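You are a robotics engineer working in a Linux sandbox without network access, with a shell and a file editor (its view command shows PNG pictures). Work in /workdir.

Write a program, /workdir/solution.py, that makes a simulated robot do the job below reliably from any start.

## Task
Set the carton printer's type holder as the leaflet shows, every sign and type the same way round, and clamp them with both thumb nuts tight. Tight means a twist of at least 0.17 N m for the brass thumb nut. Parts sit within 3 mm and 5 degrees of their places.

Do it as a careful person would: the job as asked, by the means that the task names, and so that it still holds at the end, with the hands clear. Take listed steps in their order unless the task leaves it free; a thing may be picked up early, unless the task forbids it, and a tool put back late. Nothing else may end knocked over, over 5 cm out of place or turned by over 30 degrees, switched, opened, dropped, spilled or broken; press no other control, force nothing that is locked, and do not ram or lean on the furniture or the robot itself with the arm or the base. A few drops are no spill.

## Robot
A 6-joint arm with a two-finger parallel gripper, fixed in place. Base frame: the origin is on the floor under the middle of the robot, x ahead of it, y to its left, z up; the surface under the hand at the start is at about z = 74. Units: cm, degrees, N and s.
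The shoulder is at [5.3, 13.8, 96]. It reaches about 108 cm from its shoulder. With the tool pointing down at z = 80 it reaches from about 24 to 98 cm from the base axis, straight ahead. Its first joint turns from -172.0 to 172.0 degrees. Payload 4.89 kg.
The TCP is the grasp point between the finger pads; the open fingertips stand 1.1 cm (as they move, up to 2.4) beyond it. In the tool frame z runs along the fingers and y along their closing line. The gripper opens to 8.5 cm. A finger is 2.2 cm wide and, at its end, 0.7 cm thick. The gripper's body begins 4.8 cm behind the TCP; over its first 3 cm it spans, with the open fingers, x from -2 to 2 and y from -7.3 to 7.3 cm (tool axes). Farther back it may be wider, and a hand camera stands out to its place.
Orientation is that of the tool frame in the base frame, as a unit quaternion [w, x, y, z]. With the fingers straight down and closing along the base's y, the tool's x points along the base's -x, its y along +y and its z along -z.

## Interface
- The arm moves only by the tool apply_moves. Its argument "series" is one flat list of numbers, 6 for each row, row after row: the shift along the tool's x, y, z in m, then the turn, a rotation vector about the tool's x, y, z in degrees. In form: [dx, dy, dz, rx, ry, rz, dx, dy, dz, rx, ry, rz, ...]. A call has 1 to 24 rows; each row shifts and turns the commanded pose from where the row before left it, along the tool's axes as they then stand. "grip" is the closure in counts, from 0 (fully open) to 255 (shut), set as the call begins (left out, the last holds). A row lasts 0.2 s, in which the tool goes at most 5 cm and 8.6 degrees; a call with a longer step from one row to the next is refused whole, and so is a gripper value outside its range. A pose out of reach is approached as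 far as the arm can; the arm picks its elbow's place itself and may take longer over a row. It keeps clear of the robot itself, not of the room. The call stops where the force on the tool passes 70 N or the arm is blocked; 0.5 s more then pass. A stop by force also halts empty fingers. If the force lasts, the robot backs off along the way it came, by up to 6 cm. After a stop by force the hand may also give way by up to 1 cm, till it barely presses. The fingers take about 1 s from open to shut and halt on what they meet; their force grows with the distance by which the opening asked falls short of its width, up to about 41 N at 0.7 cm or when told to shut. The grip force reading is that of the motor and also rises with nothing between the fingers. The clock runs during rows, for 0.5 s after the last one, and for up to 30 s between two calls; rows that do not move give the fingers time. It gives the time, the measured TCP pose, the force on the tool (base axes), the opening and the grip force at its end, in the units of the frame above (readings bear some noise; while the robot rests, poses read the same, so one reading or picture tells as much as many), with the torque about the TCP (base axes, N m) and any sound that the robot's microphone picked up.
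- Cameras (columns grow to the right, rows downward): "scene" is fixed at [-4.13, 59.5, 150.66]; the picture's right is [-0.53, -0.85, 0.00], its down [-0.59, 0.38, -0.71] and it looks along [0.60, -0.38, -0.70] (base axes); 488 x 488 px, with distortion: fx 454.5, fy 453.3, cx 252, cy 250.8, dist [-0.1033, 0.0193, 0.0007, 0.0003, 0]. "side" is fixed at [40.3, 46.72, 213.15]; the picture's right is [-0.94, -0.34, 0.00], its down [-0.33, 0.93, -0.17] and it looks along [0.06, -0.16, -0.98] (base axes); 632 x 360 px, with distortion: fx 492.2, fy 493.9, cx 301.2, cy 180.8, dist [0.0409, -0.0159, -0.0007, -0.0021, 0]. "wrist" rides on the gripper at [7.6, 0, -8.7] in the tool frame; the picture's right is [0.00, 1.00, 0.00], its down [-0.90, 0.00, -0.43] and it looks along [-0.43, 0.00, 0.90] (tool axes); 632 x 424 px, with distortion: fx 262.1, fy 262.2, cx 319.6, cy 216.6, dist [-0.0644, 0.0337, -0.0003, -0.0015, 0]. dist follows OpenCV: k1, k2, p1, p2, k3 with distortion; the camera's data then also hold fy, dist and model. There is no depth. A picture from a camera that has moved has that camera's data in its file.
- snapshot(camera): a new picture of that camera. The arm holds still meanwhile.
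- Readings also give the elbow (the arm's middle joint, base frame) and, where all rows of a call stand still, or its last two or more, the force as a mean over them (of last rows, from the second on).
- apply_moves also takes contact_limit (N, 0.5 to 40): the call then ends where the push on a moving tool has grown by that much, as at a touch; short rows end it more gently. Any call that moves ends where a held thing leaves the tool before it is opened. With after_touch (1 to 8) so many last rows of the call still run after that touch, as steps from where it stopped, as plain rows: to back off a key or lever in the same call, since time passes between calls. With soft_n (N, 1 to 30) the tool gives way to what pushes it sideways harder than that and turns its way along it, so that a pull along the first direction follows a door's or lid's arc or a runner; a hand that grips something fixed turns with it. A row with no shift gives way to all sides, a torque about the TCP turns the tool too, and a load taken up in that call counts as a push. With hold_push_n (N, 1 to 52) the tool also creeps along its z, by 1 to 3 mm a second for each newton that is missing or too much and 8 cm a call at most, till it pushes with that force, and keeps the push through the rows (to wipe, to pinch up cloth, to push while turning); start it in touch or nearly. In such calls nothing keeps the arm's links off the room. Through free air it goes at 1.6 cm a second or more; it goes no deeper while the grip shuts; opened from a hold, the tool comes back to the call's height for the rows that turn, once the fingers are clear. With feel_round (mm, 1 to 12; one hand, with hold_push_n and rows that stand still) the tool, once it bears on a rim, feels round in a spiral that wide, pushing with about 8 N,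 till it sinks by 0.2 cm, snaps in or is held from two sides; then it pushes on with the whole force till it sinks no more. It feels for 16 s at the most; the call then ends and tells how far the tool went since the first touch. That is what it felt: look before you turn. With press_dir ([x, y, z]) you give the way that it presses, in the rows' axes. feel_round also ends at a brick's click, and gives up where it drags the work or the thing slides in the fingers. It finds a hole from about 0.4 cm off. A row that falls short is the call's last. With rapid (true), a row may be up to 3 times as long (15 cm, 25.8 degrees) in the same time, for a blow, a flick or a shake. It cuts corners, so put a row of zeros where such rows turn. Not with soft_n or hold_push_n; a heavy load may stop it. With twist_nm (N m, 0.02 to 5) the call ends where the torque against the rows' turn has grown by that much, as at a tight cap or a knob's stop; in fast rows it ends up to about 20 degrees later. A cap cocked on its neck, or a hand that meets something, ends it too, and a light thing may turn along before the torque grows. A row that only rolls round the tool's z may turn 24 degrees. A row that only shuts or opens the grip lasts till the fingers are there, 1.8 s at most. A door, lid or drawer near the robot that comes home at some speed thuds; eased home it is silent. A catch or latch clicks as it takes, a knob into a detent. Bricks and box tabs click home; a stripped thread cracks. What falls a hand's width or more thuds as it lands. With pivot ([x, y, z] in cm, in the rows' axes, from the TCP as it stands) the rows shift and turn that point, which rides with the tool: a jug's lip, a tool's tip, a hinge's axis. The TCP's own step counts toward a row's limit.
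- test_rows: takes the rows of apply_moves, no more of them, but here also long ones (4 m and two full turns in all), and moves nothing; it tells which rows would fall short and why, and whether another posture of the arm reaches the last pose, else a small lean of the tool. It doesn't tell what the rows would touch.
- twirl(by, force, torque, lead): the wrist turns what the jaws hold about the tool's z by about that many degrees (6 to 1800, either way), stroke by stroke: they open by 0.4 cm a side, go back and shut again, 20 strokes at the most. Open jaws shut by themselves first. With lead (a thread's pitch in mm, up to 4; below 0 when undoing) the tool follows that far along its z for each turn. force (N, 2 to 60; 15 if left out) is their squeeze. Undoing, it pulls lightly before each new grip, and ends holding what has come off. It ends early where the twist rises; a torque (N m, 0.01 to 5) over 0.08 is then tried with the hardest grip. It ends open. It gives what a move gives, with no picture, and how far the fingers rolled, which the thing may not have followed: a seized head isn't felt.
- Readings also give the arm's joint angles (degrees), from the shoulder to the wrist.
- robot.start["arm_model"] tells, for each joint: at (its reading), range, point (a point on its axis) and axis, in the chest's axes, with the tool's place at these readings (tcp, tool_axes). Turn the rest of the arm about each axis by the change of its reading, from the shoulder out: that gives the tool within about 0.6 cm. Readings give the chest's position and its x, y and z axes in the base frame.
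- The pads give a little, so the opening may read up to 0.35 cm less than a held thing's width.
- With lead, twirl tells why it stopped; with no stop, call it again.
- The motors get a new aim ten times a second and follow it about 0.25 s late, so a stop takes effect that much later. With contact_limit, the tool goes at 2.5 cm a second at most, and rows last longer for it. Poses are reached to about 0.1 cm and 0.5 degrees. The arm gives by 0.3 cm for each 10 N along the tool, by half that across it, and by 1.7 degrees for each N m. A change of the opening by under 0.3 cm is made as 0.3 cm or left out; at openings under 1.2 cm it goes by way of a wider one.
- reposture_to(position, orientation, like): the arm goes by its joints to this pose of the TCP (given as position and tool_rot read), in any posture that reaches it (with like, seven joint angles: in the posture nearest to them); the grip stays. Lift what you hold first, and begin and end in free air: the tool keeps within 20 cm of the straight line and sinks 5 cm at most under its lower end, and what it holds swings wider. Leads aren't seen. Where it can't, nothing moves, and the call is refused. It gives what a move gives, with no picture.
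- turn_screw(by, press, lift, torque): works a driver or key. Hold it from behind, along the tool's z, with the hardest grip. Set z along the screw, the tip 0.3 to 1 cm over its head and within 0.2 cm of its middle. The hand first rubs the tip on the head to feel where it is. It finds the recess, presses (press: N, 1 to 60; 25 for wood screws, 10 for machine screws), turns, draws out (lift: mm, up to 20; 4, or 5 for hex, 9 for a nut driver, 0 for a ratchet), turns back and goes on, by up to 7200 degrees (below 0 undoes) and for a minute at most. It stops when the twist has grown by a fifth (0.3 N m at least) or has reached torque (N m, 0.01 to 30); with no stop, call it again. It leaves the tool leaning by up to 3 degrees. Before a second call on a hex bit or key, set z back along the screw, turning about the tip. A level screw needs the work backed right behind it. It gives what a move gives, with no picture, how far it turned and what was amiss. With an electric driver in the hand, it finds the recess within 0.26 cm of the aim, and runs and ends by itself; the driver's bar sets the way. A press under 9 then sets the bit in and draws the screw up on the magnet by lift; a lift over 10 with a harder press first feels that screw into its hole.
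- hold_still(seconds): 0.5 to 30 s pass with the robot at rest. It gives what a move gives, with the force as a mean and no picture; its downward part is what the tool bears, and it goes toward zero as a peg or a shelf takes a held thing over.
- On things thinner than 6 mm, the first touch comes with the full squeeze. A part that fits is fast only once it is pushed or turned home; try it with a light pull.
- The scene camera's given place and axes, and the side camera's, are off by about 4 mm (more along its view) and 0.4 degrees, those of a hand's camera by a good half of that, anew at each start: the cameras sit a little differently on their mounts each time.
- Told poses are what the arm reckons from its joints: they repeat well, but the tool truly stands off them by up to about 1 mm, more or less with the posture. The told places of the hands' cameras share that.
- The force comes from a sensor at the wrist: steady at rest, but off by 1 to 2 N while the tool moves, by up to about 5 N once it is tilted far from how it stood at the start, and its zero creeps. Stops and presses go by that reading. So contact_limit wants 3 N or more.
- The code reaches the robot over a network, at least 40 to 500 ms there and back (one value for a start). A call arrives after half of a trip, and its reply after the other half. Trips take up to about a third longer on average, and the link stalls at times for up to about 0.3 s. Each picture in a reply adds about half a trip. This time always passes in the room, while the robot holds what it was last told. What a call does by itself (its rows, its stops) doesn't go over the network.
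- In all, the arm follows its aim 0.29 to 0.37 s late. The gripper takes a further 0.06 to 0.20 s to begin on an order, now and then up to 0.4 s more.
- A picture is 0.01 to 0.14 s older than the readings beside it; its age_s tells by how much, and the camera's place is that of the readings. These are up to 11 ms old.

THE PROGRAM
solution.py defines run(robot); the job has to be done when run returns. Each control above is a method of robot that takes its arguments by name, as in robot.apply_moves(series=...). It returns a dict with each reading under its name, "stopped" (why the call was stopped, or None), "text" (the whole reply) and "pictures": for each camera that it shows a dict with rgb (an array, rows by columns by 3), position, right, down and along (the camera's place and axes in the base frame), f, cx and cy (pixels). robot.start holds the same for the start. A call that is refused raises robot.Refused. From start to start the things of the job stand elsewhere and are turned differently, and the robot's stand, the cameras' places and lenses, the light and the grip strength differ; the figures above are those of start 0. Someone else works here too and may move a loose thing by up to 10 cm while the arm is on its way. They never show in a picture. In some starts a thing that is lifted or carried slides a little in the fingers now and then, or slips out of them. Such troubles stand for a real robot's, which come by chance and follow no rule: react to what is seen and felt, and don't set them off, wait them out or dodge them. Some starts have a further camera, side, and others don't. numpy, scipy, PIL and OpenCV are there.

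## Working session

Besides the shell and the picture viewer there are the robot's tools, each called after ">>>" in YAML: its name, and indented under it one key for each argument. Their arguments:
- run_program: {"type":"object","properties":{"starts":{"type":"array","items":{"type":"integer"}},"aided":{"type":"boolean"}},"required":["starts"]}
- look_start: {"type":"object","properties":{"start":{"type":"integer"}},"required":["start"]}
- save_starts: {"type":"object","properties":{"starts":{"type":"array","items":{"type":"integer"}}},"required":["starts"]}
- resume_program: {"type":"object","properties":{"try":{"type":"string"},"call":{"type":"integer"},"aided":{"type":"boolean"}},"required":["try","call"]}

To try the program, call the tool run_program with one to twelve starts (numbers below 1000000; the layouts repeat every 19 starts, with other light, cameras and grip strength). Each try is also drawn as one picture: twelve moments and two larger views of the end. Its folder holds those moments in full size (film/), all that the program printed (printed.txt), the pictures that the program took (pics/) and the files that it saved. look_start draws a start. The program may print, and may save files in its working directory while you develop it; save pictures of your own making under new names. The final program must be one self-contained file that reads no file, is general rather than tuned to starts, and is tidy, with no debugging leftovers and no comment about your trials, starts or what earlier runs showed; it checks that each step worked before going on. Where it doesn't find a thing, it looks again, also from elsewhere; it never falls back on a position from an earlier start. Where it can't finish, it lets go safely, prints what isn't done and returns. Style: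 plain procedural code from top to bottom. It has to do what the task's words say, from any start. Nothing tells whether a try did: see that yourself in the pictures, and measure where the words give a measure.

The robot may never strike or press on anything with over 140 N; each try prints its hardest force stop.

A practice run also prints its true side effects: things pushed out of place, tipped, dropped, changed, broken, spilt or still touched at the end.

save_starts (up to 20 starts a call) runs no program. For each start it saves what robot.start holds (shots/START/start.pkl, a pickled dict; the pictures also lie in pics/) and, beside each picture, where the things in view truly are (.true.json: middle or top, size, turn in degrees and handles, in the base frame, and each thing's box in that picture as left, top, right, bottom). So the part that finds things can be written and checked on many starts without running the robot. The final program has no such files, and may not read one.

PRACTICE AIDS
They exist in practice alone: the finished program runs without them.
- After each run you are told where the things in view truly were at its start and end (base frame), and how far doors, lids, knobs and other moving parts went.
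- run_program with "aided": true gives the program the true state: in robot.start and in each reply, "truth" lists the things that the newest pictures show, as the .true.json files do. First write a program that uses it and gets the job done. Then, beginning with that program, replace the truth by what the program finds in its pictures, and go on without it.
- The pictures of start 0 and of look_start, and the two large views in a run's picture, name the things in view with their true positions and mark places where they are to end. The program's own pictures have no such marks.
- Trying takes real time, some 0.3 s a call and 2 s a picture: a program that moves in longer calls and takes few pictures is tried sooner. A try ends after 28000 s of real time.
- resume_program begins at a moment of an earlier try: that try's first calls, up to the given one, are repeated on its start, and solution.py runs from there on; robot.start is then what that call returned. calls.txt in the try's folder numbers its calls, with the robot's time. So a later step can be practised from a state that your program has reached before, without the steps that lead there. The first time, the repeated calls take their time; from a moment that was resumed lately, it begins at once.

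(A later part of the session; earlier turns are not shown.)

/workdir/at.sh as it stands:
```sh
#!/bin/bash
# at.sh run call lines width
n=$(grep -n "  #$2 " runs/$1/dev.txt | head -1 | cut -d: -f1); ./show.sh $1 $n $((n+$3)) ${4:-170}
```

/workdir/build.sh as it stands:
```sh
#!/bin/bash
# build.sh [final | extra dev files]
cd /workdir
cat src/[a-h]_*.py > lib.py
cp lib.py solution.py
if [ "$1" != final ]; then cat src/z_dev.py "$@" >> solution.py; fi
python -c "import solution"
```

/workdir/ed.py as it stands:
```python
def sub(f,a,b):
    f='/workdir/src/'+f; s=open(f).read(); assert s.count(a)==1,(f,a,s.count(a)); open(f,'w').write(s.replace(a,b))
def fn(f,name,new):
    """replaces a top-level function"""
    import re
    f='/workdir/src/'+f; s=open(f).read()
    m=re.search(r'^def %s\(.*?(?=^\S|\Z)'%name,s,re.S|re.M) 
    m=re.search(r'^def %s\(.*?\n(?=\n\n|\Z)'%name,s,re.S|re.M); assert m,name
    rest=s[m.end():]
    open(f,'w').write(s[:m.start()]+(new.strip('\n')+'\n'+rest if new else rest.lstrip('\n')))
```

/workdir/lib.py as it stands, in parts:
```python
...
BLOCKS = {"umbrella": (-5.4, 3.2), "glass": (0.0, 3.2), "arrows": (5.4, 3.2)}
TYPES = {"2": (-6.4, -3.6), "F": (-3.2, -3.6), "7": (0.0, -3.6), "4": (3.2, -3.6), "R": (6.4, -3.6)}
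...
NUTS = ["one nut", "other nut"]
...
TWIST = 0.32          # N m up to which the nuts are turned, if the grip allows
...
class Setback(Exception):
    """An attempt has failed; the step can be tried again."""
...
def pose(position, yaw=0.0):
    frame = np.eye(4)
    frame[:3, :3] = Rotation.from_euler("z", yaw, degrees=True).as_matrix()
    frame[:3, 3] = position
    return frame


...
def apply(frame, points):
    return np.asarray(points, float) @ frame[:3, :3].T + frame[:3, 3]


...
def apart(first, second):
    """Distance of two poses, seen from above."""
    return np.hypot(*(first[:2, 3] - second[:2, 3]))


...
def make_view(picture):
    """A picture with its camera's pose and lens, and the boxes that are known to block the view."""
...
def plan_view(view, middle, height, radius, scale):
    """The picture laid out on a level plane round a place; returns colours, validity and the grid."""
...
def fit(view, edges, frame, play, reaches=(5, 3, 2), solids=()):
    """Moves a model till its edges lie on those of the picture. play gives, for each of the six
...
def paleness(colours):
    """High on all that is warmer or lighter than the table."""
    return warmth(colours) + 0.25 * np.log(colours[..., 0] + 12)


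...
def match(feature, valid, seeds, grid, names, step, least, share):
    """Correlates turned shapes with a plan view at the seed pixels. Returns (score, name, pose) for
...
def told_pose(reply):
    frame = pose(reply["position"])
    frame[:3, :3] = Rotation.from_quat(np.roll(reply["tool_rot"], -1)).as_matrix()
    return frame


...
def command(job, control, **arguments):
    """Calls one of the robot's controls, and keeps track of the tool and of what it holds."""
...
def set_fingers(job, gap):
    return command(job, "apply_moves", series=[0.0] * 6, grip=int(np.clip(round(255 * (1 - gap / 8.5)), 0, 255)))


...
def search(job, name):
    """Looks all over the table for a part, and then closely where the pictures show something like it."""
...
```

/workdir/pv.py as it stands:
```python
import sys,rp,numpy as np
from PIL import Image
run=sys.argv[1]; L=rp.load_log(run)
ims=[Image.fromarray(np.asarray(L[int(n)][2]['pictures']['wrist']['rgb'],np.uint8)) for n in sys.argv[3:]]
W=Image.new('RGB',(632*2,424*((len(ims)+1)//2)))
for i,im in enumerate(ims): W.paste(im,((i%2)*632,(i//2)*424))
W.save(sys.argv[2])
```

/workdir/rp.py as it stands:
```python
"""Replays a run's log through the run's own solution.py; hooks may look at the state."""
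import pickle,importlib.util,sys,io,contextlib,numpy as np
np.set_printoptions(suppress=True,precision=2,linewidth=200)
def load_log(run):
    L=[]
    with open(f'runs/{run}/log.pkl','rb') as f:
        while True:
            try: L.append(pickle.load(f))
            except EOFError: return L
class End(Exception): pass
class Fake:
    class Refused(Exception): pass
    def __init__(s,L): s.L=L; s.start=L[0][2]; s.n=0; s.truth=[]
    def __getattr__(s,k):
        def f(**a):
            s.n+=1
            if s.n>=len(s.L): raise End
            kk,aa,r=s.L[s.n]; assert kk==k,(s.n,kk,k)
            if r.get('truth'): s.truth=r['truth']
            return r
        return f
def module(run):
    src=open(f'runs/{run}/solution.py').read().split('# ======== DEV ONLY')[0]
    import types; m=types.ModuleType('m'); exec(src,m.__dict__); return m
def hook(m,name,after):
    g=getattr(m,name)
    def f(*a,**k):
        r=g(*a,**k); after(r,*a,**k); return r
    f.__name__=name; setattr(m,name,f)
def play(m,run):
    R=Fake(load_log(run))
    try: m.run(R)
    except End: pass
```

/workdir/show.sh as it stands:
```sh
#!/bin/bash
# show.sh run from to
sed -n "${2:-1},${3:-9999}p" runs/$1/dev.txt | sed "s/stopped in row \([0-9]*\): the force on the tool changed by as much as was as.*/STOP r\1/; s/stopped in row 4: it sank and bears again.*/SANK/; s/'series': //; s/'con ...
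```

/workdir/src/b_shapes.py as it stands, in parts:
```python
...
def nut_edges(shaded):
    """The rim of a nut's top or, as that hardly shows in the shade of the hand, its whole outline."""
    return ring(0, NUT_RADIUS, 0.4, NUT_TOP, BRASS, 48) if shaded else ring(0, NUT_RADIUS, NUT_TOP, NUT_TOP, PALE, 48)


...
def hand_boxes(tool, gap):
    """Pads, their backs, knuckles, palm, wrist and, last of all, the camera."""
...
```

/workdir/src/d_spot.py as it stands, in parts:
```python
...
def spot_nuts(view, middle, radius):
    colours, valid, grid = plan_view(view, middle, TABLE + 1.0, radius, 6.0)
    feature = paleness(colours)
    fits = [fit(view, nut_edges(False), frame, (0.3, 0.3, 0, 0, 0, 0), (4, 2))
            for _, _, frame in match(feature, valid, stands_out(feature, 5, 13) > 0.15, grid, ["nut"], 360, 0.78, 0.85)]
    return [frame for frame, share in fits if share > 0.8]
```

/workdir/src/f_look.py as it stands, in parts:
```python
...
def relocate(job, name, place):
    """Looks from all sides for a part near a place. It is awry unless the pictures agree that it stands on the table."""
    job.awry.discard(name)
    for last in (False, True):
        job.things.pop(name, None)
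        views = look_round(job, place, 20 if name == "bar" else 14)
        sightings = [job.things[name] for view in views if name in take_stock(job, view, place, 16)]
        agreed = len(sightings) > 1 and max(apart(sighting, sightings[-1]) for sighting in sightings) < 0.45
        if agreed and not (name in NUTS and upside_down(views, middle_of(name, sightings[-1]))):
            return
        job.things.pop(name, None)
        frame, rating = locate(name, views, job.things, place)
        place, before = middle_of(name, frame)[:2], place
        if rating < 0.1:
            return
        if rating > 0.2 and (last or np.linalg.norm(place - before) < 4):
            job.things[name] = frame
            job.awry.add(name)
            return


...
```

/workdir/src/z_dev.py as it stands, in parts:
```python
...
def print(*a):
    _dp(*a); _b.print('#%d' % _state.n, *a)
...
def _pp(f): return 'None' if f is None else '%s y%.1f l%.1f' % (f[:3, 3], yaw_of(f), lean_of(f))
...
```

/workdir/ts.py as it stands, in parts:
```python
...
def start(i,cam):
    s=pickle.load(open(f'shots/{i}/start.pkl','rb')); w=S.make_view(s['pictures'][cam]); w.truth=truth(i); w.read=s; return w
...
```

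>>> run_program:
  starts: [33,2,40,41,42,43]
  aided: true

```text
start 33: the program ran to its end; ended at 1032 s after 371 calls; force stops 0; side effects: none; picture: runs/022_start33/film.png
truly, at the start (base frame, cm): type holder middle [63.5, 31.7, 76.0], turned -51.0 degrees; arrows block middle [28.8, 34.9, 75.5], turned 26.0 degrees; glass block middle [39.7, 48.4, 75.5], turned -4.0 degrees; umbrella block middle [44.6, 60.3, 75.5], turned 132.0 degrees; letter ar type middle [92.4, 17.6, 75.5], turned -99.0 degrees; figure four type middle [82.6, 22.4, 75.5], turned -59.0 degrees; figure seven type middle [43.3, 19.9, 75.5], turned 165.0 degrees; letter ef type middle [34.6, 28.9, 75.5], turned -42.0 degrees; figure two type middle [55.2, 6.4, 75.5], turned -36.0 degrees; clamp bar middle [52.6, 24.2, 74.9], turned -37.0 degrees; brass thumb nut middle [53.6, 49.7, 74.7], turned 131.0 degrees; brass thumb nut middle [41.3, 39.6, 74.7], turned 105.0 degrees; letter tee type middle [62.9, 6.4, 75.5], turned -45.0 degrees
truly, at the end (base frame, cm): type holder middle [63.5, 31.7, 76.0], turned -51.0 degrees; arrows block middle [69.3, 29.6, 76.6], turned -51.0 degrees; glass block middle [66.0, 33.8, 76.6], turned -51.0 degrees; umbrella block middle [62.5, 37.9, 76.6], turned -51.0 degrees; letter ar type middle [64.8, 24.5, 76.6], turned -50.0 degrees; figure four type middle [62.7, 27.0, 76.6], turned -51.0 degrees; figure seven type middle [60.7, 29.4, 76.6], turned -51.0 degrees; letter ef type middle [58.6, 31.9, 76.6], turned -51.0 degrees; figure two type middle [56.7, 34.4, 76.6], turned -51.0 degrees; clamp bar middle [63.2, 31.4, 76.9], turned -51.0 degrees; brass thumb nut middle [55.8, 40.5, 77.4], turned -70.0 degrees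; brass thumb nut middle [70.5, 22.5, 77.4], turned 88.0 degrees; leaflet middle [77.2, 54.5, 87.3], turned -34.0 degrees; letter tee type middle [62.9, 6.4, 75.5], turned -45.0 degrees
#23 the fingers did not close on arrows as they should
#66 DEV slid umbrella 3.41 -> 3.96 [([62.5, 37.9, 80.2], -51.0, 1)]
#317 one nut withstands 0.23 N m
#369 other nut withstands 0.24 N m
#371 The holder is set and clamped.
#371 real time 1711

start 2: the program ran to its end; ended at 1030 s after 384 calls; force stops 0; side effects: none; picture: runs/022_start2/film.png
truly, at the start (base frame, cm): type holder middle [70.0, 34.3, 76.0], turned -46.0 degrees; arrows block middle [37.0, 41.0, 75.5], turned -84.0 degrees; glass block middle [50.3, 47.3, 75.5], turned -175.0 degrees; umbrella block middle [44.5, 62.6, 75.5], turned 54.0 degrees; letter ar type middle [96.7, 16.4, 75.5], turned 150.0 degrees; figure four type middle [94.9, 8.7, 75.5], turned 3.0 degrees; figure seven type middle [73.8, 3.6, 75.5], turned 132.0 degrees; letter ef type middle [45.2, 52.8, 75.5], turned 117.0 degrees; figure two type middle [52.9, 17.1, 75.5], turned -62.0 degrees; clamp bar middle [60.5, 26.7, 74.9], turned 126.0 degrees; brass thumb nut middle [89.5, 25.1, 74.7], turned 36.0 degrees; brass thumb nut middle [79.0, 14.5, 74.7], turned -67.0 degrees; letter tee type middle [70.0, 6.4, 75.5], turned -45.0 degrees
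truly, at the end (base frame, cm): type holder middle [70.0, 34.3, 76.0], turned -46.0 degrees; arrows block middle [76.1, 32.6, 76.6], turned -47.0 degrees; glass block middle [72.3, 36.5, 76.6], turned -46.0 degrees; umbrella block middle [68.6, 40.4, 76.6], turned -47.0 degrees; letter ar type middle [71.8, 27.1, 76.6], turned -46.0 degrees; figure four type middle [69.5, 29.5, 76.6], turned -46.0 degrees; figure seven type middle [67.4, 31.8, 76.6], turned -46.0 degrees; letter ef type middle [65.2, 34.1, 76.6], turned -46.0 degrees; figure two type middle [63.0, 36.4, 76.6], turned -46.0 degrees; clamp bar middle [69.7, 34.1, 76.9], turned 134.0 degrees; brass thumb nut middle [77.7, 25.6, 77.4], turned -59.0 degrees; brass thumb nut middle [61.7, 42.4, 77.4], turned -107.0 degrees; leaflet middle [91.0, 43.9, 87.3], turned -46.0 degrees; letter tee type middle [70.0, 6.4, 75.5], turned -45.0 degrees
#185 R lay awkwardly and is taken afresh from a free place
#327 one nut withstands 0.21 N m
#382 other nut withstands 0.23 N m
#384 The holder is set and clamped.
#384 real time 1696

start 40: the program ran to its end; ended at 993 s after 355 calls; force stops 0; side effects: none; picture: runs/022_start40/film.png
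truly, at the start (base frame, cm): type holder middle [70.0, 34.3, 76.0], turned -46.0 degrees; arrows block middle [37.0, 41.0, 75.5], turned -84.0 degrees; glass block middle [50.3, 47.3, 75.5], turned -175.0 degrees; umbrella block middle [44.5, 62.6, 75.5], turned 54.0 degrees; letter ar type middle [96.7, 16.3, 75.5], turned 150.0 degrees; figure four type middle [94.9, 8.6, 75.5], turned 3.0 degrees; figure seven type middle [73.8, 3.5, 75.5], turned 132.0 degrees; letter ef type middle [45.2, 52.8, 75.5], turned 117.0 degrees; figure two type middle [53.0, 17.1, 75.5], turned -62.0 degrees; clamp bar middle [60.5, 26.7, 74.9], turned 126.0 degrees; brass thumb nut middle [89.5, 25.0, 74.7], turned 36.0 degrees; brass thumb nut middle [79.0, 14.5, 74.7], turned -67.0 degrees
truly, at the end (base frame, cm): type holder middle [70.0, 34.2, 76.0], turned -47.0 degrees; arrows block middle [75.9, 32.5, 76.6], turned -47.0 degrees; glass block middle [72.2, 36.4, 76.6], turned -47.0 degrees; umbrella block middle [68.6, 40.3, 76.6], turned -47.0 degrees; letter ar type middle [71.8, 27.1, 76.6], turned -47.0 degrees; figure four type middle [69.5, 29.5, 76.6], turned -47.0 degrees; figure seven type middle [67.4, 31.8, 76.6], turned -47.0 degrees; letter ef type middle [65.2, 34.1, 76.6], turned -46.0 degrees; figure two type middle [62.9, 36.3, 76.6], turned -46.0 degrees; clamp bar middle [69.7, 34.0, 76.9], turned 134.0 degrees; brass thumb nut middle [77.7, 25.5, 77.4], turned -69.0 degrees; brass thumb nut middle [61.7, 42.4, 77.4], turned 70.0 degrees; leaflet middle [91.0, 43.8, 87.3], turned -46.0 degrees; letter tee type middle [70.0, 6.4, 75.5], turned -45.0 degrees
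#198 R lay awkwardly and is taken afresh from a free place
#245 bar slipped out of the fingers
#318 one nut withstands 0.32 N m
#353 other nut withstands 0.38 N m
#355 The holder is set and clamped.
#355 real time 1549

start 41: the program ran to its end; ended at 951 s after 317 calls; force stops 0; side effects: none; picture: runs/022_start41/film.png
truly, at the start (base frame, cm): type holder middle [61.4, 28.5, 76.0], turned -55.0 degrees; arrows block middle [32.5, 44.2, 75.5], turned -80.0 degrees; glass block middle [29.4, 25.1, 75.5], turned 36.0 degrees; umbrella block middle [56.4, 52.3, 75.5], turned 150.0 degrees; letter ar type middle [78.6, 16.0, 75.5], turned -138.0 degrees; figure four type middle [82.2, 4.0, 75.5], turned -45.0 degrees; figure seven type middle [95.4, 2.4, 75.5], turned 98.0 degrees; letter ef type middle [41.9, 42.8, 75.5], turned -157.0 degrees; figure two type middle [79.5, -5.8, 75.5], turned 165.0 degrees; clamp bar middle [50.4, 17.2, 74.9], turned -37.0 degrees; brass thumb nut middle [57.6, 0.4, 74.7], turned 15.0 degrees; brass thumb nut middle [46.5, 6.3, 74.7], turned -124.0 degrees; letter tee type middle [66.5, -4.2, 75.5], turned -45.0 degrees
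truly, at the end (base frame, cm): type holder middle [61.3, 28.4, 76.0], turned -55.0 degrees; arrows block middle [67.1, 25.9, 76.6], turned -55.0 degrees; glass block middle [64.0, 30.2, 76.6], turned -56.0 degrees; umbrella block middle [60.9, 34.8, 76.6], turned -55.0 degrees; letter ar type middle [62.1, 21.2, 76.6], turned -55.0 degrees; figure four type middle [60.2, 23.8, 76.6], turned -55.0 degrees; figure seven type middle [58.4, 26.3, 76.6], turned -55.0 degrees; letter ef type middle [56.5, 29.1, 76.6], turned -55.0 degrees; figure two type middle [54.8, 31.6, 76.6], turned -55.0 degrees; clamp bar middle [61.0, 28.2, 76.9], turned -55.0 degrees; brass thumb nut middle [67.6, 18.7, 77.4], turned 163.0 degrees; brass thumb nut middle [54.4, 37.7, 77.4], turned 22.0 degrees; leaflet middle [87.1, 37.4, 87.3], turned -45.0 degrees; letter tee type middle [66.5, -4.2, 75.5], turned -45.0 degrees
#44 the fingers did not close on umbrella as they should
#270 other nut withstands 0.35 N m
#273 one nut is not where it was
#315 one nut withstands 0.41 N m
#317 The holder is set and clamped.
#317 real time 1361

start 42: the program ran to its end; ended at 856 s after 293 calls; force stops 0; side effects: none; picture: runs/022_start42/film.png
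truly, at the start (base frame, cm): type holder middle [62.0, 22.9, 76.0], turned -42.0 degrees; arrows block middle [38.3, 40.9, 75.5], turned 90.0 degrees; glass block middle [36.6, 22.2, 75.5], turned 175.0 degrees; umbrella block middle [33.8, 33.0, 75.5], turned -41.0 degrees; letter ar type middle [56.6, 0.9, 75.5], turned -177.0 degrees; figure four type middle [79.6, 12.3, 75.5], turned 126.0 degrees; figure seven type middle [84.7, -1.1, 75.5], turned 16.0 degrees; letter ef type middle [42.8, 16.1, 75.5], turned 91.0 degrees; figure two type middle [79.8, 3.2, 75.5], turned 46.0 degrees; clamp bar middle [52.0, 16.6, 74.9], turned -45.0 degrees; brass thumb nut middle [62.9, 38.3, 74.7], turned -35.0 degrees; brass thumb nut middle [47.2, 43.9, 74.7], turned -134.0 degrees; letter tee type middle [62.9, -0.7, 75.5], turned -45.0 degrees; leaflet middle [82.8, 41.6, 87.3], turned -44.0 degrees
truly, at the end (base frame, cm): type holder middle [61.9, 22.9, 76.0], turned -42.0 degrees; arrows block middle [68.1, 21.7, 76.6], turned -42.0 degrees; glass block middle [64.1, 25.3, 76.6], turned -42.0 degrees; umbrella block middle [60.1, 28.9, 76.6], turned -42.0 degrees; letter ar type middle [64.3, 15.9, 76.6], turned -42.0 degrees; figure four type middle [61.9, 18.0, 76.6], turned -42.0 degrees; figure seven type middle [59.5, 20.1, 76.6], turned -42.0 degrees; letter ef type middle [57.2, 22.4, 76.6], turned -43.0 degrees; figure two type middle [54.7, 24.5, 76.6], turned -42.0 degrees; clamp bar middle [61.7, 22.6, 76.9], turned -42.0 degrees; brass thumb nut middle [53.0, 30.4, 77.4], turned -73.0 degrees; brass thumb nut middle [70.3, 14.9, 77.4], turned -170.0 degrees; leaflet middle [82.8, 41.6, 87.3], turned -44.0 degrees; letter tee type middle [62.9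, -0.7, 75.5], turned -45.0 degrees
#26 DEV slid glass 3.38 -> 3.92 [([64.1, 25.6, 80.3], -42.0, 0)]
#71 DEV slid arrows 3.40 -> 3.70 [([68.1, 21.6, 80.6], -42.0, 0)]
#259 one nut withstands 0.34 N m
#291 other nut withstands 0.39 N m
#293 The holder is set and clamped.
#293 real time 1286

start 43: the program ran to its end; ended at 857 s after 310 calls; force stops 0; side effects: none; picture: runs/022_start43/film.png
truly, at the start (base frame, cm): type holder middle [66.2, 22.8, 76.0], turned -53.0 degrees; arrows block middle [46.3, 35.1, 75.5], turned -73.0 degrees; glass block middle [41.1, 27.0, 75.5], turned 16.0 degrees; umbrella block middle [50.3, 46.7, 75.5], turned 180.0 degrees; letter ar type middle [85.8, 6.2, 75.5], turned 102.0 degrees; figure four type middle [77.8, -7.1, 75.5], turned 24.0 degrees; figure seven type middle [73.7, -1.2, 75.5], turned 55.0 degrees; letter ef type middle [54.7, -1.2, 75.5], turned 35.0 degrees; figure two type middle [75.9, -16.3, 75.5], turned 63.0 degrees; clamp bar middle [59.1, 12.7, 74.9], turned -43.0 degrees; brass thumb nut middle [46.2, 12.9, 74.7], turned -17.0 degrees; brass thumb nut middle [32.5, 23.4, 74.7], turned -113.0 degrees; letter tee type middle [70.0, -7.8, 75.5], turned -45.0 degrees
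truly, at the end (base frame, cm): type holder middle [66.2, 22.8, 76.0], turned -53.0 degrees; arrows block middle [72.0, 20.4, 76.6], turned -53.0 degrees; glass block middle [68.7, 24.8, 76.6], turned -53.0 degrees; umbrella block middle [65.5, 29.0, 76.6], turned -53.0 degrees; letter ar type middle [67.1, 15.6, 76.6], turned -53.0 degrees; figure four type middle [65.2, 18.0, 76.6], turned -53.0 degrees; figure seven type middle [63.3, 20.7, 76.6], turned -53.0 degrees; letter ef type middle [61.3, 23.1, 76.6], turned -53.0 degrees; figure two type middle [59.4, 25.7, 76.6], turned -53.0 degrees; clamp bar middle [65.9, 22.5, 76.9], turned -53.0 degrees; brass thumb nut middle [58.9, 31.8, 77.4], turned 134.0 degrees; brass thumb nut middle [72.8, 13.3, 77.4], turned -136.0 degrees; leaflet middle [81.6, 42.2, 87.3], turned -45.0 degrees; letter tee type middle [70.0, -7.8, 75.5], turned -45.0 degrees
#63 umbrella is not where it was
#200 DEV slid 2 3.32 -> 3.67 [([59.4, 25.8, 80.4], -52.0, 2)]
#272 one nut withstands 0.33 N m
#308 other nut withstands 0.38 N m
#310 The holder is set and clamped.
#310 real time 1347
```

```bash
cd /workdir; cat > tw.py <<'E'
import rp,sys,numpy as np
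for run in sys.argv[1:]:
    L=rp.load_log(run); print('=====',run); row=[]; zs=[]
    for n,(k,a,r) in enumerate(L):
        if k=='twirl':
            print(n,'twirl',r['clock'],r['position'][2],r['stopped'],'|',r['text'].split('\n')[0][:200], {x:r[x] for x in r if 'roll' in x})
        elif k=='apply_moves' and a['series'][-1]==1.8: row.append(r['ft_torque'][2]); ff=r['finger_force']; gp=r['finger_gap']
        elif k=='apply_moves' and a.get('grip')==144 and not row: zs.append(r['ft_torque'][2])
        elif row:
            print('   zero',np.round(zs[-4:],2),'force',ff,'gap',gp,'\n   ',np.round(np.array(row)-np.mean(zs[-4:]),2)); row=[]; zs=[]
E
python tw.py 022_start33 022_start2 022_start41
```

```text
===== 022_start33
251 twirl 540.0 79.68 None | clock: 540.0 {'fingers rolled': 1150.0}
252 twirl 603.9 79.52 None | clock: 603.9 {'fingers rolled': 900.0}
253 twirl 642.1 79.55 it turns too hard, or the strokes slip, at about 0.27 N m | clock: 642.1 {'fingers rolled': 263.0}
   zero [0.03 0.02 0.02 0.01] force 20.1 gap 2.48 
    [0.2  0.17 0.15 0.15 0.14 0.15 0.12 0.11 0.11 0.09 0.07 0.05 0.01 0.04 0.12 0.14 0.16 0.18 0.23 0.14 0.19 0.17]
283 twirl 742.0 79.48 None | clock: 742.0 {'fingers rolled': 930.0}
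   zero [0.02 0.01 0.02 0.02] force 20.0 gap 2.48 
    [0.18 0.21 0.24 0.18 0.18 0.16 0.15 0.14 0.12 0.1  0.09 0.07 0.07 0.06 0.   0.05 0.15 0.18 0.17 0.22 0.21 0.17]
333 twirl 882.5 79.75 None | clock: 882.5 {'fingers rolled': 990.0}
334 twirl 946.3 79.61 None | clock: 946.3 {'fingers rolled': 900.0}
335 twirl 984.6 79.57 it turns too hard, or the strokes slip, at about 0.29 N m | clock: 984.6 {'fingers rolled': 320.0}
   zero [0.02 0.02 0.02 0.02] force 19.8 gap 2.45 
    [0.12 0.17 0.22 0.2  0.17 0.16 0.19 0.14 0.15 0.13 0.11 0.12 0.11 0.1  0.06 0.04 0.02 0.07 0.12 0.19 0.23 0.26]
===== 022_start2
261 twirl 536.2 79.88 None | clock: 536.2 {'fingers rolled': 1160.0}
262 twirl 597.5 79.69 None | clock: 597.5 {'fingers rolled': 900.0}
263 twirl 634.8 79.69 the twist at the wrist rose to the torque asked for | clock: 634.8 {'fingers rolled': 217.0}
   zero [-0.01  0.01 -0.01  0.  ] force 20.7 gap 2.48 
    [ 0.1   0.09  0.07 -0.01  0.04 -0.01  0.07  0.13  0.14  0.16  0.22  0.18  0.17  0.18  0.14  0.1   0.13  0.12  0.09  0.1   0.06  0.07]
293 twirl 721.2 79.56 None | clock: 721.2 {'fingers rolled': 790.0}
   zero [0. 0. 0. 0.] force 20.8 gap 2.45 
    [ 0.02 -0.01  0.06  0.11  0.18  0.19  0.22  0.21  0.12  0.15  0.13  0.12  0.11  0.1   0.07  0.04  0.05  0.04 -0.01  0.05  0.12  0.15]
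346 twirl 853.8 79.68 None | clock: 853.8 {'fingers rolled': 1000.0}
347 twirl 915.4 79.49 None | clock: 915.4 {'fingers rolled': 900.0}
348 twirl 988.9 79.3 None | clock: 988.9 {'fingers rolled': 675.0}
   zero [-0.02 -0.01 -0.01  0.  ] force 20.7 gap 2.48 
    [ 0.18  0.2   0.25  0.2   0.16  0.16  0.17  0.13  0.12  0.1   0.1   0.1   0.06  0.06  0.03 -0.01  0.1   0.11  0.17  0.2   0.22  0.19]
===== 022_start41
254 twirl 585.9 79.92 None | clock: 585.9 {'fingers rolled': 1150.0}
255 twirl 651.5 79.78 None | clock: 651.5 {'fingers rolled': 900.0}
256 twirl 677.2 79.8 the twist at the wrist rose to the torque asked for | clock: 677.2 {'fingers rolled': 126.0}
   zero [-0.02 -0.02 -0.02 -0.02] force 38.8 gap 2.44 
    [0.35 0.35]
299 twirl 825.0 79.84 None | clock: 825.0 {'fingers rolled': 990.0}
300 twirl 888.9 79.68 None | clock: 888.9 {'fingers rolled': 900.0}
301 twirl 926.6 79.71 the twist at the wrist rose to the torque asked for | clock: 926.6 {'fingers rolled': 303.0}
   zero [-0.02 -0.03 -0.02 -0.02] force 39.0 gap 2.44 
    [0.39 0.42]
```

```bash
cd /workdir; ./at.sh 022_start33 15 22 230; ./at.sh 022_start41 37 22 230;  ./at.sh 022_start41 270 16 230
```

```text
   #15 36s {12} -> [ 40.3   41.26 103.08] h-141.0 gap 8.53 F[-0.2, -0.2, 0.6]  
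   #16 snap
 take_stock other nut [41.29 39.57 74.  ] y0.0 l0.0; T [62.9   6.39 74.  ] y-44.6 l0.0; F [34.54 28.94 74.  ] y-41.4 l0.0; glass [39.64 48.46 74.  ] y-4.6 l0.0; bar [52.54 24.23 74.  ] y142.6 l0.0; one nut [53.63 49.64 74.  ] y0.0
 best_grip arrows direct 1 tilt 0 roll 0 lean 0 w 4.4 open 6.0 drawback -0.48 room 2.57 tool [28.74 34.89 77.35] y-154.1 l0.0 part [28.74 34.89 74.  ] y25.9 l0.0 true [([28.8, 34.9, 75.5], 26.0, 0)]
   #17 40s {1, 'grip': 75} -> [ 40.33  41.25 103.09] h-141.0 gap 6.05 F[0.0, 0.0, 0.7]  
   #18 42s {7} -> [28.71 34.84 83.94] h-154.1 gap 6.05 F[0.6, 0.0, 0.7]  
   #19 snap
 take_stock arrows [28.77 34.88 74.  ] y25.9 l0.0; F [34.58 28.92 74.  ] y-42.0 l0.0
 best_grip arrows direct 1 tilt 0 roll 0 lean 0 w 4.4 open 6.0 drawback -0.48 room 2.58 tool [28.77 34.88 77.35] y-154.1 l0.0 part [28.77 34.88 74.  ] y25.9 l0.0 true [([28.8, 34.9, 75.5], 26.0, 0)]
   #20 45s {2} -> [28.77 34.91 81.63] h-154.1 gap 6.05 F[0.2, 0.2, 0.4]  
   #21 48s {10, cl: 6} -> [28.83 34.89 77.31] h-154.1 gap 6.05 F[0.0, 0.1, 0.5]  
   #22 50s {1, 'grip': 255} -> [28.83 34.89 77.31] h-154.0 gap 0.00 F[-0.1, 0.3, 0.6]  
   #23 52s {1, 'grip': 75} -> [28.83 34.89 77.31] h-154.0 gap 6.01 F[-0.1, 0.0, 0.5]  
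the fingers did not close on arrows as they should
   #24 53s {4} -> [28.81 34.85 81.67] h-154.0 gap 6.01 F[0.1, -0.3, -0.2]  
   #25 55s {3} -> [28.79 34.84 85.97] h-154.0 gap 6.01 F[-0.4, -0.6, 0.2]  
   #26 56s {1, 'grip': 0} -> [28.79 34.84 85.97] h-154.0 gap 8.50 F[-0.2, -0.6, 0.3]  
   #27 61s {18} -> [29.12 37.79 87.52] h83.0 gap 8.50 F[0.2, -0.5, 0.3]  
   #28 snap
   #29 65s {13} -> [25.84 35.25 87.49] h173.1 gap 8.50 F[-0.2, -0.1, 0.0]  
   #30 snap
   #31 68s {13} -> [28.4  31.97 87.56] h-96.8 gap 8.50 F[-0.3, 0.5, 0.0]  
   #32 snap
   #37 78s {2} -> [63.9  30.27 81.71] h125.0 gap 0.00 F[-0.2, -0.9, 0.6]  
 top_height 4.15
 best_grip umbrella direct 1 tilt 0 roll 0 lean 0 w 4.4 open 6.0 drawback -0.48 room 1.96 tool [56.25 52.22 77.35] y149.7 l0.0 part [56.25 52.22 74.  ] y149.7 l0.0 true [([56.4, 52.3, 75.5], 150.0, 0)]
   #38 80s {1, 'grip': 75} -> [63.9  30.27 81.71] h125.0 gap 6.04 F[0.2, -0.6, 0.8]  
   #39 83s {7} -> [56.3  52.29 84.03] h149.4 gap 6.04 F[-0.1, -0.1, 0.1]  
   #40 snap
 take_stock umbrella [56.27 52.35 74.  ] y149.9 l0.0
 best_grip umbrella direct 1 tilt 0 roll 0 lean 0 w 4.4 open 6.0 drawback -0.48 room 2.08 tool [56.27 52.35 77.35] y149.9 l0.0 part [56.27 52.35 74.  ] y149.9 l0.0 true [([56.4, 52.3, 75.5], 150.0, 0)]
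   #41 85s {2} -> [56.37 52.42 81.76] h149.7 gap 6.04 F[0.1, -0.3, 0.9]  
   #42 88s {10, cl: 6} -> [56.36 52.33 77.37] h149.7 gap 6.04 F[0.3, 0.0, 1.1]  
   #43 90s {1, 'grip': 255} -> [56.35 52.33 77.35] h149.6 gap 0.00 F[-0.3, -0.1, 0.8]  
   #44 92s {1, 'grip': 75} -> [56.34 52.34 77.35] h149.6 gap 6.04 F[-0.3, 0.0, 0.8]  
the fingers did not close on umbrella as they should
   #45 94s {4} -> [56.26 52.31 81.74] h149.6 gap 6.04 F[0.5, -0.6, 0.3]  
   #46 95s {3} -> [56.24 52.32 85.98] h149.6 gap 6.04 F[0.6, -1.0, 0.4]  
   #47 96s {1, 'grip': 0} -> [56.24 52.32 85.97] h149.6 gap 8.52 F[0.5, -0.9, 0.4]  
   #48 100s {11} -> [56.8  55.28 87.55] h80.3 gap 8.52 F[-1.0, -1.7, -0.2]  
   #49 snap
   #50 103s {13} -> [53.34 52.84 87.58] h170.4 gap 8.52 F[-0.1, -0.4, 0.7]  
   #51 snap
   #52 107s {13} -> [55.84 49.37 87.58] h-99.7 gap 8.52 F[0.0, -0.3, 0.4]  
   #53 snap
   #54 111s {13} -> [56.37 49.03 87.66] h-9.7 gap 8.52 F[-0.2, 0.2, 0.6]  
   #270 698s {2} -> [54.4  37.8  81.76] h124.6 gap 0.00 F[0.1, -0.7, -0.6]  
 top_height 4.15
other nut withstands 0.35 N m
 best_grip one nut direct 1 tilt 0 roll 0 lean 0 w 2.5 open 4.1 drawback -0.48 room 4.58 tool [57.59  0.36 76.76] y120.0 l0.0 part [57.59  0.36 74.  ] y0.0 l0.0 true [([57.6, 0.4, 74.7], 15.0, 0), ([54.4, 37.7, 77.4], 22.0, 0)]
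   #271 700s {1, 'grip': 133} -> [54.4  37.8  81.75] h124.6 gap 4.12 F[-0.1, -0.5, -0.5]  
   #272 703s {11} -> [57.66  0.31 84.03] h120.3 gap 4.12 F[-0.4, -0.8, 1.0]  
   #273 snap
 take_stock 
one nut is not where it was
   #274 706s {2} -> [57.65  0.32 86.02] h120.3 gap 4.12 F[0.6, -0.9, 0.5]  
   #275 707s {1, 'grip': 0} -> [57.65  0.32 86.01] h120.3 gap 8.52 F[0.2, -0.8, 0.8]  
   #276 711s {14} -> [60.2   1.78 87.52] h30.2 gap 8.52 F[-0.9, -1.2, 0.0]  
   #277 snap
   #278 715s {13} -> [56.13  2.9  87.57] h120.4 gap 8.52 F[-0.1, -1.0, 0.7]  
   #279 snap
   #280 719s {13} -> [55.09 -1.14 87.57] h-149.7 gap 8.52 F[-0.2, -0.3, 0.8]  
   #281 snap
```

```bash
cd /workdir; ./at.sh 022_start41 282 12 230; python pv.py 022_start41 a0.png 273 277; python - <<'E'
import rp
L=rp.load_log('022_start41'); print([(t['name'],t['centre']) for t in L[273][2]['truth']])
E
```

```text
   #282 723s {13} -> [59.14 -2.22 87.54] h-59.5 gap 8.52 F[-0.1, 0.0, 0.6]  
   #283 snap
 take_stock T [66.46 -4.16 74.  ] y-45.2 l0.0; one nut [57.63  0.45 74.  ] y0.0 l0.0
 take_stock T [66.4  -4.17 74.  ] y-45.0 l0.0; one nut [57.55  0.43 74.  ] y0.0 l0.0
 take_stock T [66.43 -4.18 74.  ] y-44.7 l0.0; one nut [57.58  0.39 74.  ] y0.0 l0.0
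 take_stock T [66.45 -4.2  74.  ] y-44.9 l0.0; one nut [57.62  0.39 74.  ] y0.0 l0.0
 upside_down False
 relocate one nut [57.62  0.39 74.7 ] y0 tilt 0 true [([57.6, 0.4, 74.7], 15.0, 0), ([54.4, 37.7, 77.4], 22.0, 0)]
 best_grip one nut direct 1 tilt 0 roll 0 lean 0 w 2.5 open 4.1 drawback -0.48 room 4.55 tool [57.62  0.39 76.76] y-60.0 l0.0 part [57.62  0.39 74.  ] y0.0 l0.0 true [([57.6, 0.4, 74.7], 15.0, 0), ([54.4, 37.7, 77.4], 22.0, 0)]
   #284 729s {1, 'grip': 133} -> [59.14 -2.22 87.55] h-59.6 gap 4.12 F[0.0, -0.3, 0.3]  
   #285 731s {3} -> [57.71  0.35 84.01] h-59.6 gap 4.12 F[-0.9, -1.1, 1.6]  
   #286 snap
 take_stock T [66.47 -4.22 74.  ] y-45.2 l0.0; one nut [57.65  0.36 74.  ] y0.0 l0.0
[('type holder', [61.3, 28.4, 76.0]), ('arrows block', [67.1, 25.9, 76.6]), ('glass block', [64.0, 30.2, 76.6]), ('umbrella block', [60.9, 34.8, 76.6]), ('letter ar type', [62.1, 21.2, 76.6]), ('figure four type', [60.2, 23.8, 76.6]), ('figure seven type', [58.4, 26.4, 76.6]), ('letter ef type', [56.5, 29.1, 76.6]), ('figure two type', [54.8, 31.7, 76.6]), ('clamp bar', [61.0, 28.2, 76.9]), ('brass thumb nut', [57.6, 0.4, 74.7]), ('brass thumb nut', [54.4, 37.7, 77.4]), ('letter tee type', [66.5, -4.2, 75.5])]
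```

View /workdir/a0.png

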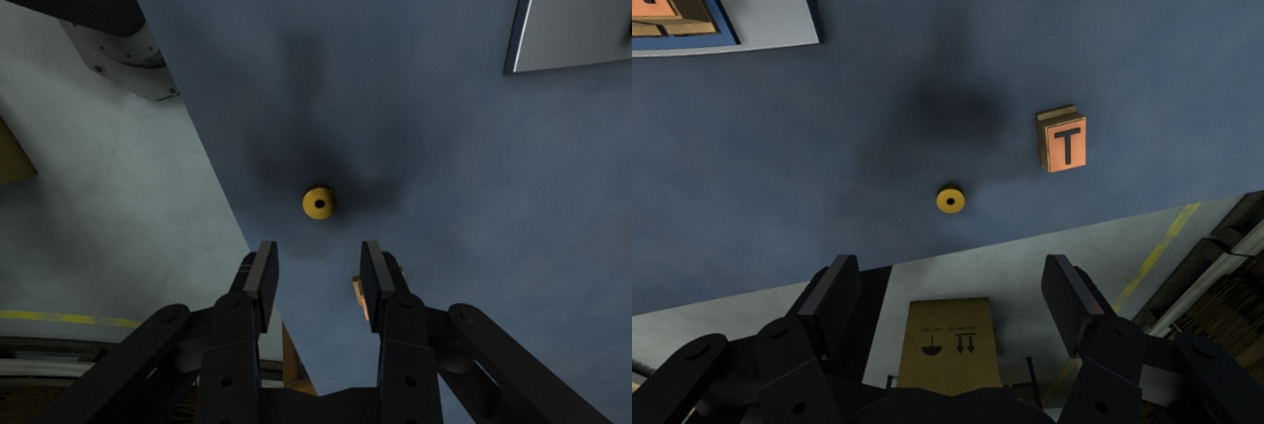

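```bash
cd /workdir; cat > n4.py <<'E'
import pickle,numpy as np,lib as S,rp,glob
np.set_printoptions(suppress=True,precision=2,linewidth=200)
rows=[]
for run in sorted(x[5:] for x in glob.glob('runs/022_*')+glob.glob('runs/019_*')+glob.glob('runs/016_*')):
    L=rp.load_log(run); gap=8.5
    for n,(kk,a,r) in enumerate(L):
        if 'finger_gap' in r and kk!='snapshot': gap=r['finger_gap']; tool=S.told_pose(r)
        if kk=='snapshot' and 'wrist' in r['pictures'] and r.get('truth') and 83<tool[2,3]<85 and gap>3:
            for t in r['truth']:
                c=np.array(t['centre'])
                if t['name']=='brass thumb nut' and c[2]<74.9 and np.linalg.norm(c[:2]-tool[:2,3])<2:
                    v=S.make_view(r['pictures']['wrist']); v.solids=S.hand_boxes(tool,gap)[:-1]
                    colours,valid,grid=S.plan_view(v,c,75.0,5,6.0); f=S.paleness(colours)
                    m=S.match(f,valid,np.linalg.norm(grid-c,axis=-1)<0.9,grid,['nut'],360,0.0,0.85)
                    a,b=[S.fit(v,S.nut_edges(k),m[0][2],(0.3,0.3,0,0,0,0),(4,2)) for k in (False,True)]
                    print(run,n,'%.2f top %.2f outline %.2f  diff %.2f'%(m[0][0],a[1],b[1],S.apart(a[0],b[0])))
    del L
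E
python n4.py | awk '$5<0.95 || $3<0.88'
```

```text
016_start11 220 0.94 top 0.94 outline 0.92  diff 0.04
016_start12 227 0.89 top 0.88 outline 0.88  diff 0.01
019_start33 223 0.90 top 0.85 outline 0.92  diff 0.04
022_start33 237 0.89 top 0.94 outline 0.85  diff 0.07
022_start40 281 0.92 top 0.94 outline 0.90  diff 0.02
022_start41 273 0.94 top 0.81 outline 0.71  diff 0.05
022_start42 262 0.92 top 0.90 outline 0.92  diff 0.02
```

```bash
cd /workdir; python - <<'E'
from ed import *
sub('d_spot.py','''in fits if share > 0.8]''','''in fits if share > 0.6]''')
E
./build.sh; export OMP_NUM_THREADS=1; python n3.py
```

```text
356 18
```

View /workdir/a0.png

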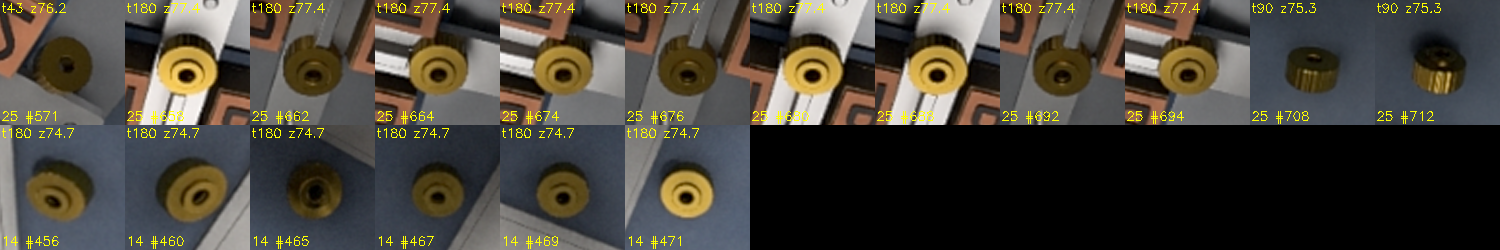

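```bash
cd /workdir; python - <<'E'
import glob,re,collections
C=collections.Counter()
for f in sorted(glob.glob('runs/02[12]_*/dev.txt')):
    ls=[l for l in open(f)]
    for i,l in enumerate(ls):
        if l.startswith(' relocate'):
            name=re.match(r' relocate (.*?) (\[|None)',l).group(1)
            j=i-1
            while not ls[j].startswith(' take_stock') : j-=1
            ts=[]
            while ls[j].startswith(' take_stock') and len(ts)<4: ts.append(ls[j]); j-=1
            k=sum(bool(re.search(r'(take_stock |; )%s \['%name,t)) for t in ts)
            awry=ls[i-1].rstrip().endswith('awry')
            C[('nut' if 'nut' in name else 'bar' if name=='bar' else 'piece',awry,k,len(ts))]+=1
for k in sorted(C): print(k,C[k])
E
```

```text
('bar', False, 4, 4) 6
('bar', True, 0, 4) 18
('bar', True, 1, 4) 7
('nut', False, 2, 4) 11
('nut', False, 3, 4) 1
('nut', False, 4, 4) 1
('nut', True, 0, 4) 16
('nut', True, 1, 4) 15
('nut', True, 2, 4) 3
('piece', False, 2, 4) 1
('piece', False, 3, 4) 1
('piece', False, 4, 4) 30
('piece', True, 0, 4) 21
('piece', True, 1, 4) 1
('piece', True, 2, 4) 2
('piece', True, 3, 4) 1
```

```bash
cd /workdir; python - <<'E'
from ed import *
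sub('f_look.py','''        agreed = len(sightings) > 1 and max(apart(sighting, sightings[-1]) for sighting in sightings) < 0.45
''','''        agreed = sum(apart(sighting, sightings[-1]) < 0.45 for sighting in sightings) > max(1, len(views) / 2)
''')
E
grep -n "has not gone home" runs/0*/dev.txt; n=$(grep -n "umbrella has not gone home" runs/021_start16/dev.txt | head -1 | cut -d: -f1); ./show.sh 021_start16 $((n-42)) $((n+3)) 200
```

```text
runs/015_start9/dev.txt:78:arrows has not gone home in its pocket
runs/021_start16/dev.txt:155:umbrella has not gone home in its pocket
 best_grip umbrella direct 1 tilt 0 roll 0 lean 0 w 4.4 open 6.0 drawback -0.48 room 8.18 tool [37.82 54.52 77.35] y17.7 l0.0 part [37.82 54.52 74.  ] y-162.3 l0.0 true [([37.9, 54.6, 75.5], -162.0, 0
   #75 164s {1, 'grip': 75} -> [58.95 22.19 81.64] h-48.4 gap 6.05 F[-0.2, 0.8, -1.2]  
   #76 167s {11} -> [37.81 54.57 83.96] h17.5 gap 6.05 F[0.0, -0.2, 0.3]  
   #77 snap
 take_stock umbrella [37.88 54.57 74.  ] y-162.2 l0.0
 best_grip umbrella direct 1 tilt 0 roll 0 lean 0 w 4.4 open 6.0 drawback -0.48 room 8.18 tool [37.88 54.57 77.35] y17.8 l0.0 part [37.88 54.57 74.  ] y-162.2 l0.0 true [([37.9, 54.6, 75.5], -162.0, 0
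   #78 170s {2} -> [37.83 54.56 81.64] h17.9 gap 6.05 F[0.1, 0.8, 0.0]  
   #79 173s {10, cl: 6} -> [37.85 54.58 77.3 ] h17.9 gap 6.05 F[-0.3, 0.4, 0.9]  
   #80 176s {1, 'grip': 255} -> [37.85 54.58 77.31] h17.9 gap 4.42 F[-0.2, 0.4, 0.8]  
   #81 snap
 measure_load [0.07 0.03 3.3 ] y-179.9 l0.0 q0.95 true [([37.9, 54.6, 75.5], -162.0, 0)]
   #82 178s {4} -> [37.85 54.57 82.54] h17.9 gap 4.42 F[-0.5, 0.5, -1.1]  
   #83 184s {24} -> [48.76 35.78 82.6 ] h-172.5 gap 4.42 F[0.1, 0.7, -0.2]  
   #84 186s {8} -> [51.89 30.2  82.59] h131.8 gap 4.42 F[0.2, 0.9, -0.7]  
   #85 snap
 measure_load [0.07 0.03 3.32] y-179.9 l0.0 q0.86 true [([51.9, 30.2, 80.8], -48.0, 0)]
 follow_holder [-0.   -0.01  0.  ] y0.1 l0.0 q0.95
   #86 188s {2} -> [51.85 30.33 82.56] h131.5 gap 4.42 F[0.9, 0.6, -1.1]  
   #87 191s {8, cl: 5} -> [51.86 30.31 79.24] h131.5 gap 4.42 F[-0.2, 0.5, 0.2]  
   #88 snap
 measure_load [0.07 0.03 3.33] y-179.9 l0.0 q0.82 true [([51.9, 30.3, 77.4], -49.0, 0)]
 follow_holder [ 0.03 -0.03  0.  ] y-0.1 l0.0 q0.82
   #89 193s {2} -> [51.93 30.19 79.22] h131.5 gap 4.42 F[0.2, 0.4, -0.8]  
   #90 195s {2, cl: 5} -> [51.92 30.19 79.22] h131.5 gap 4.42 F[0.2, 0.3, -0.6]  
   #91 snap
 measure_load [0.07 0.03 3.33] y-180.0 l0.0 q0.80 true [([51.9, 30.2, 77.4], -49.0, 0)]
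 follow_holder [ 0.02 -0.01  0.  ] y0.1 l0.0 q0.85
 underside_height 1.89
   #92 197s {12, cl: 5} -> [51.94 30.19 78.96] h131.5 gap 4.42 F[-0.5, 0.7, 0.4] STOP r5
 underside_height 1.63
   #93 215s {4, 'hold_push_n': 8, 'feel_round': 3} -> [52.1  30.1  78.52] h131.4 gap 4.42 F[-1.6, -0.3, 7.5]  
 underside_height 1.19
   #94 217s {1, 'grip': 98} -> [52.08 30.1  78.53] h131.4 gap 5.31 F[0.0, 1.1, 0.0]  
   #95 218s {3} -> [52.1  30.12 81.41] h132.4 gap 5.31 F[0.0, 0.7, -0.4]  
   #96 220s {2} -> [52.09 30.13 84.99] h132.4 gap 5.31 F[0.2, 0.7, -0.9]  
   #97 snap
 in_pocket umbrella True [0.13 0.1  0.  ] y0.1 l0.0 q0.72 true [([52.1, 30.2, 76.9], -49.0, 6)]
   #98 222s {1, 'grip': 255} -> [52.09 30.13 84.98] h132.4 gap 0.00 F[0.3, 0.7, -0.7]  
   #99 224s {2} -> [51.85 30.38 81.78] h131.4 gap 0.00 F[-0.4, 0.6, 0.4]  
   #100 228s {19, cl: 6} -> [51.86 30.35 80.81] h131.4 gap 0.00 F[0.6, 0.7, 1.1] STOP r15
   #101 229s {2} -> [51.84 30.34 81.74] h131.4 gap 0.00 F[-0.1, 0.3, -0.3]  
 top_height 4.43
umbrella has not gone home in its pocket
   #102 231s {3} -> [51.84 30.34 86.03] h131.4 gap 0.00 F[-0.3, 0.6, -0.2]  
   #103 233s {1, 'grip': 0} -> [51.84 30.34 86.01] h131.4 gap 8.51 F[-0.4, 0.8, -0.1]  
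   #104 236s {11} -> [53.35 32.78 87.6 ] h64.0 gap 8.51 F[-0.5, 0.8, 0.2]  
```

```bash
cd /workdir; cat > src/x_special.py <<'E'

_sp = SimpleNamespace(nuts=0, shifted=False, lost=set())
_sd = screw_down
def screw_down(job):
    _sp.nuts += 1
    if _sp.nuts == 1:
        set_fingers(job, 3.7); raise Setback("INJECT nut left on stud")
    if _sp.nuts == 3:
        command(job, "twirl", by=1500, lead=1.0, torque=TWIST); job.aim = job.tool; raise Setback("INJECT nut half way down")
    return _sd(job)
_ns = next_step
def next_step(job):
    import random
    rng = random.Random(int(abs(job.robot.start['position'][0] * 1000)) + len(job.done))
    if len(job.done) == rng.choice([4, 4]) and not _sp.shifted and not job.held and not job.astray and not job.awry:
        _sp.shifted = True
        a = rng.uniform(0, 6.28); old = job.things['holder']
        new = old @ pose((7 * np.cos(a), -5 * abs(np.sin(a)), 0), rng.uniform(-15, 15))
        for n in ['holder', *job.done]: job.things[n] = new @ np.linalg.inv(old) @ job.things[n]
        print('INJECT holder belief shifted', _pp(old), _pp(new))
    for count, names in ((2, BLOCKS), (6, TYPES), (8, ['bar']), (9, NUTS)):
        if len(job.done) == count and count not in _sp.lost and not job.held and not job.astray and rng.random() < 0.6:
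            name = rng.choice([n for n in names if n not in job.done])
            p = job.things[name][:2, 3]; h = job.things['holder']
            job.astray[name] = max((apply(h, (x, -14, 0))[:2] for x in (-25, 25)), key=lambda q: np.linalg.norm(q - p))
            print('INJECT lost', name, p, job.astray[name])
        if len(job.done) == count: _sp.lost.add(count)
    return _ns(job)
E
./build.sh src/x_special.py
```

```text
(no output)
```

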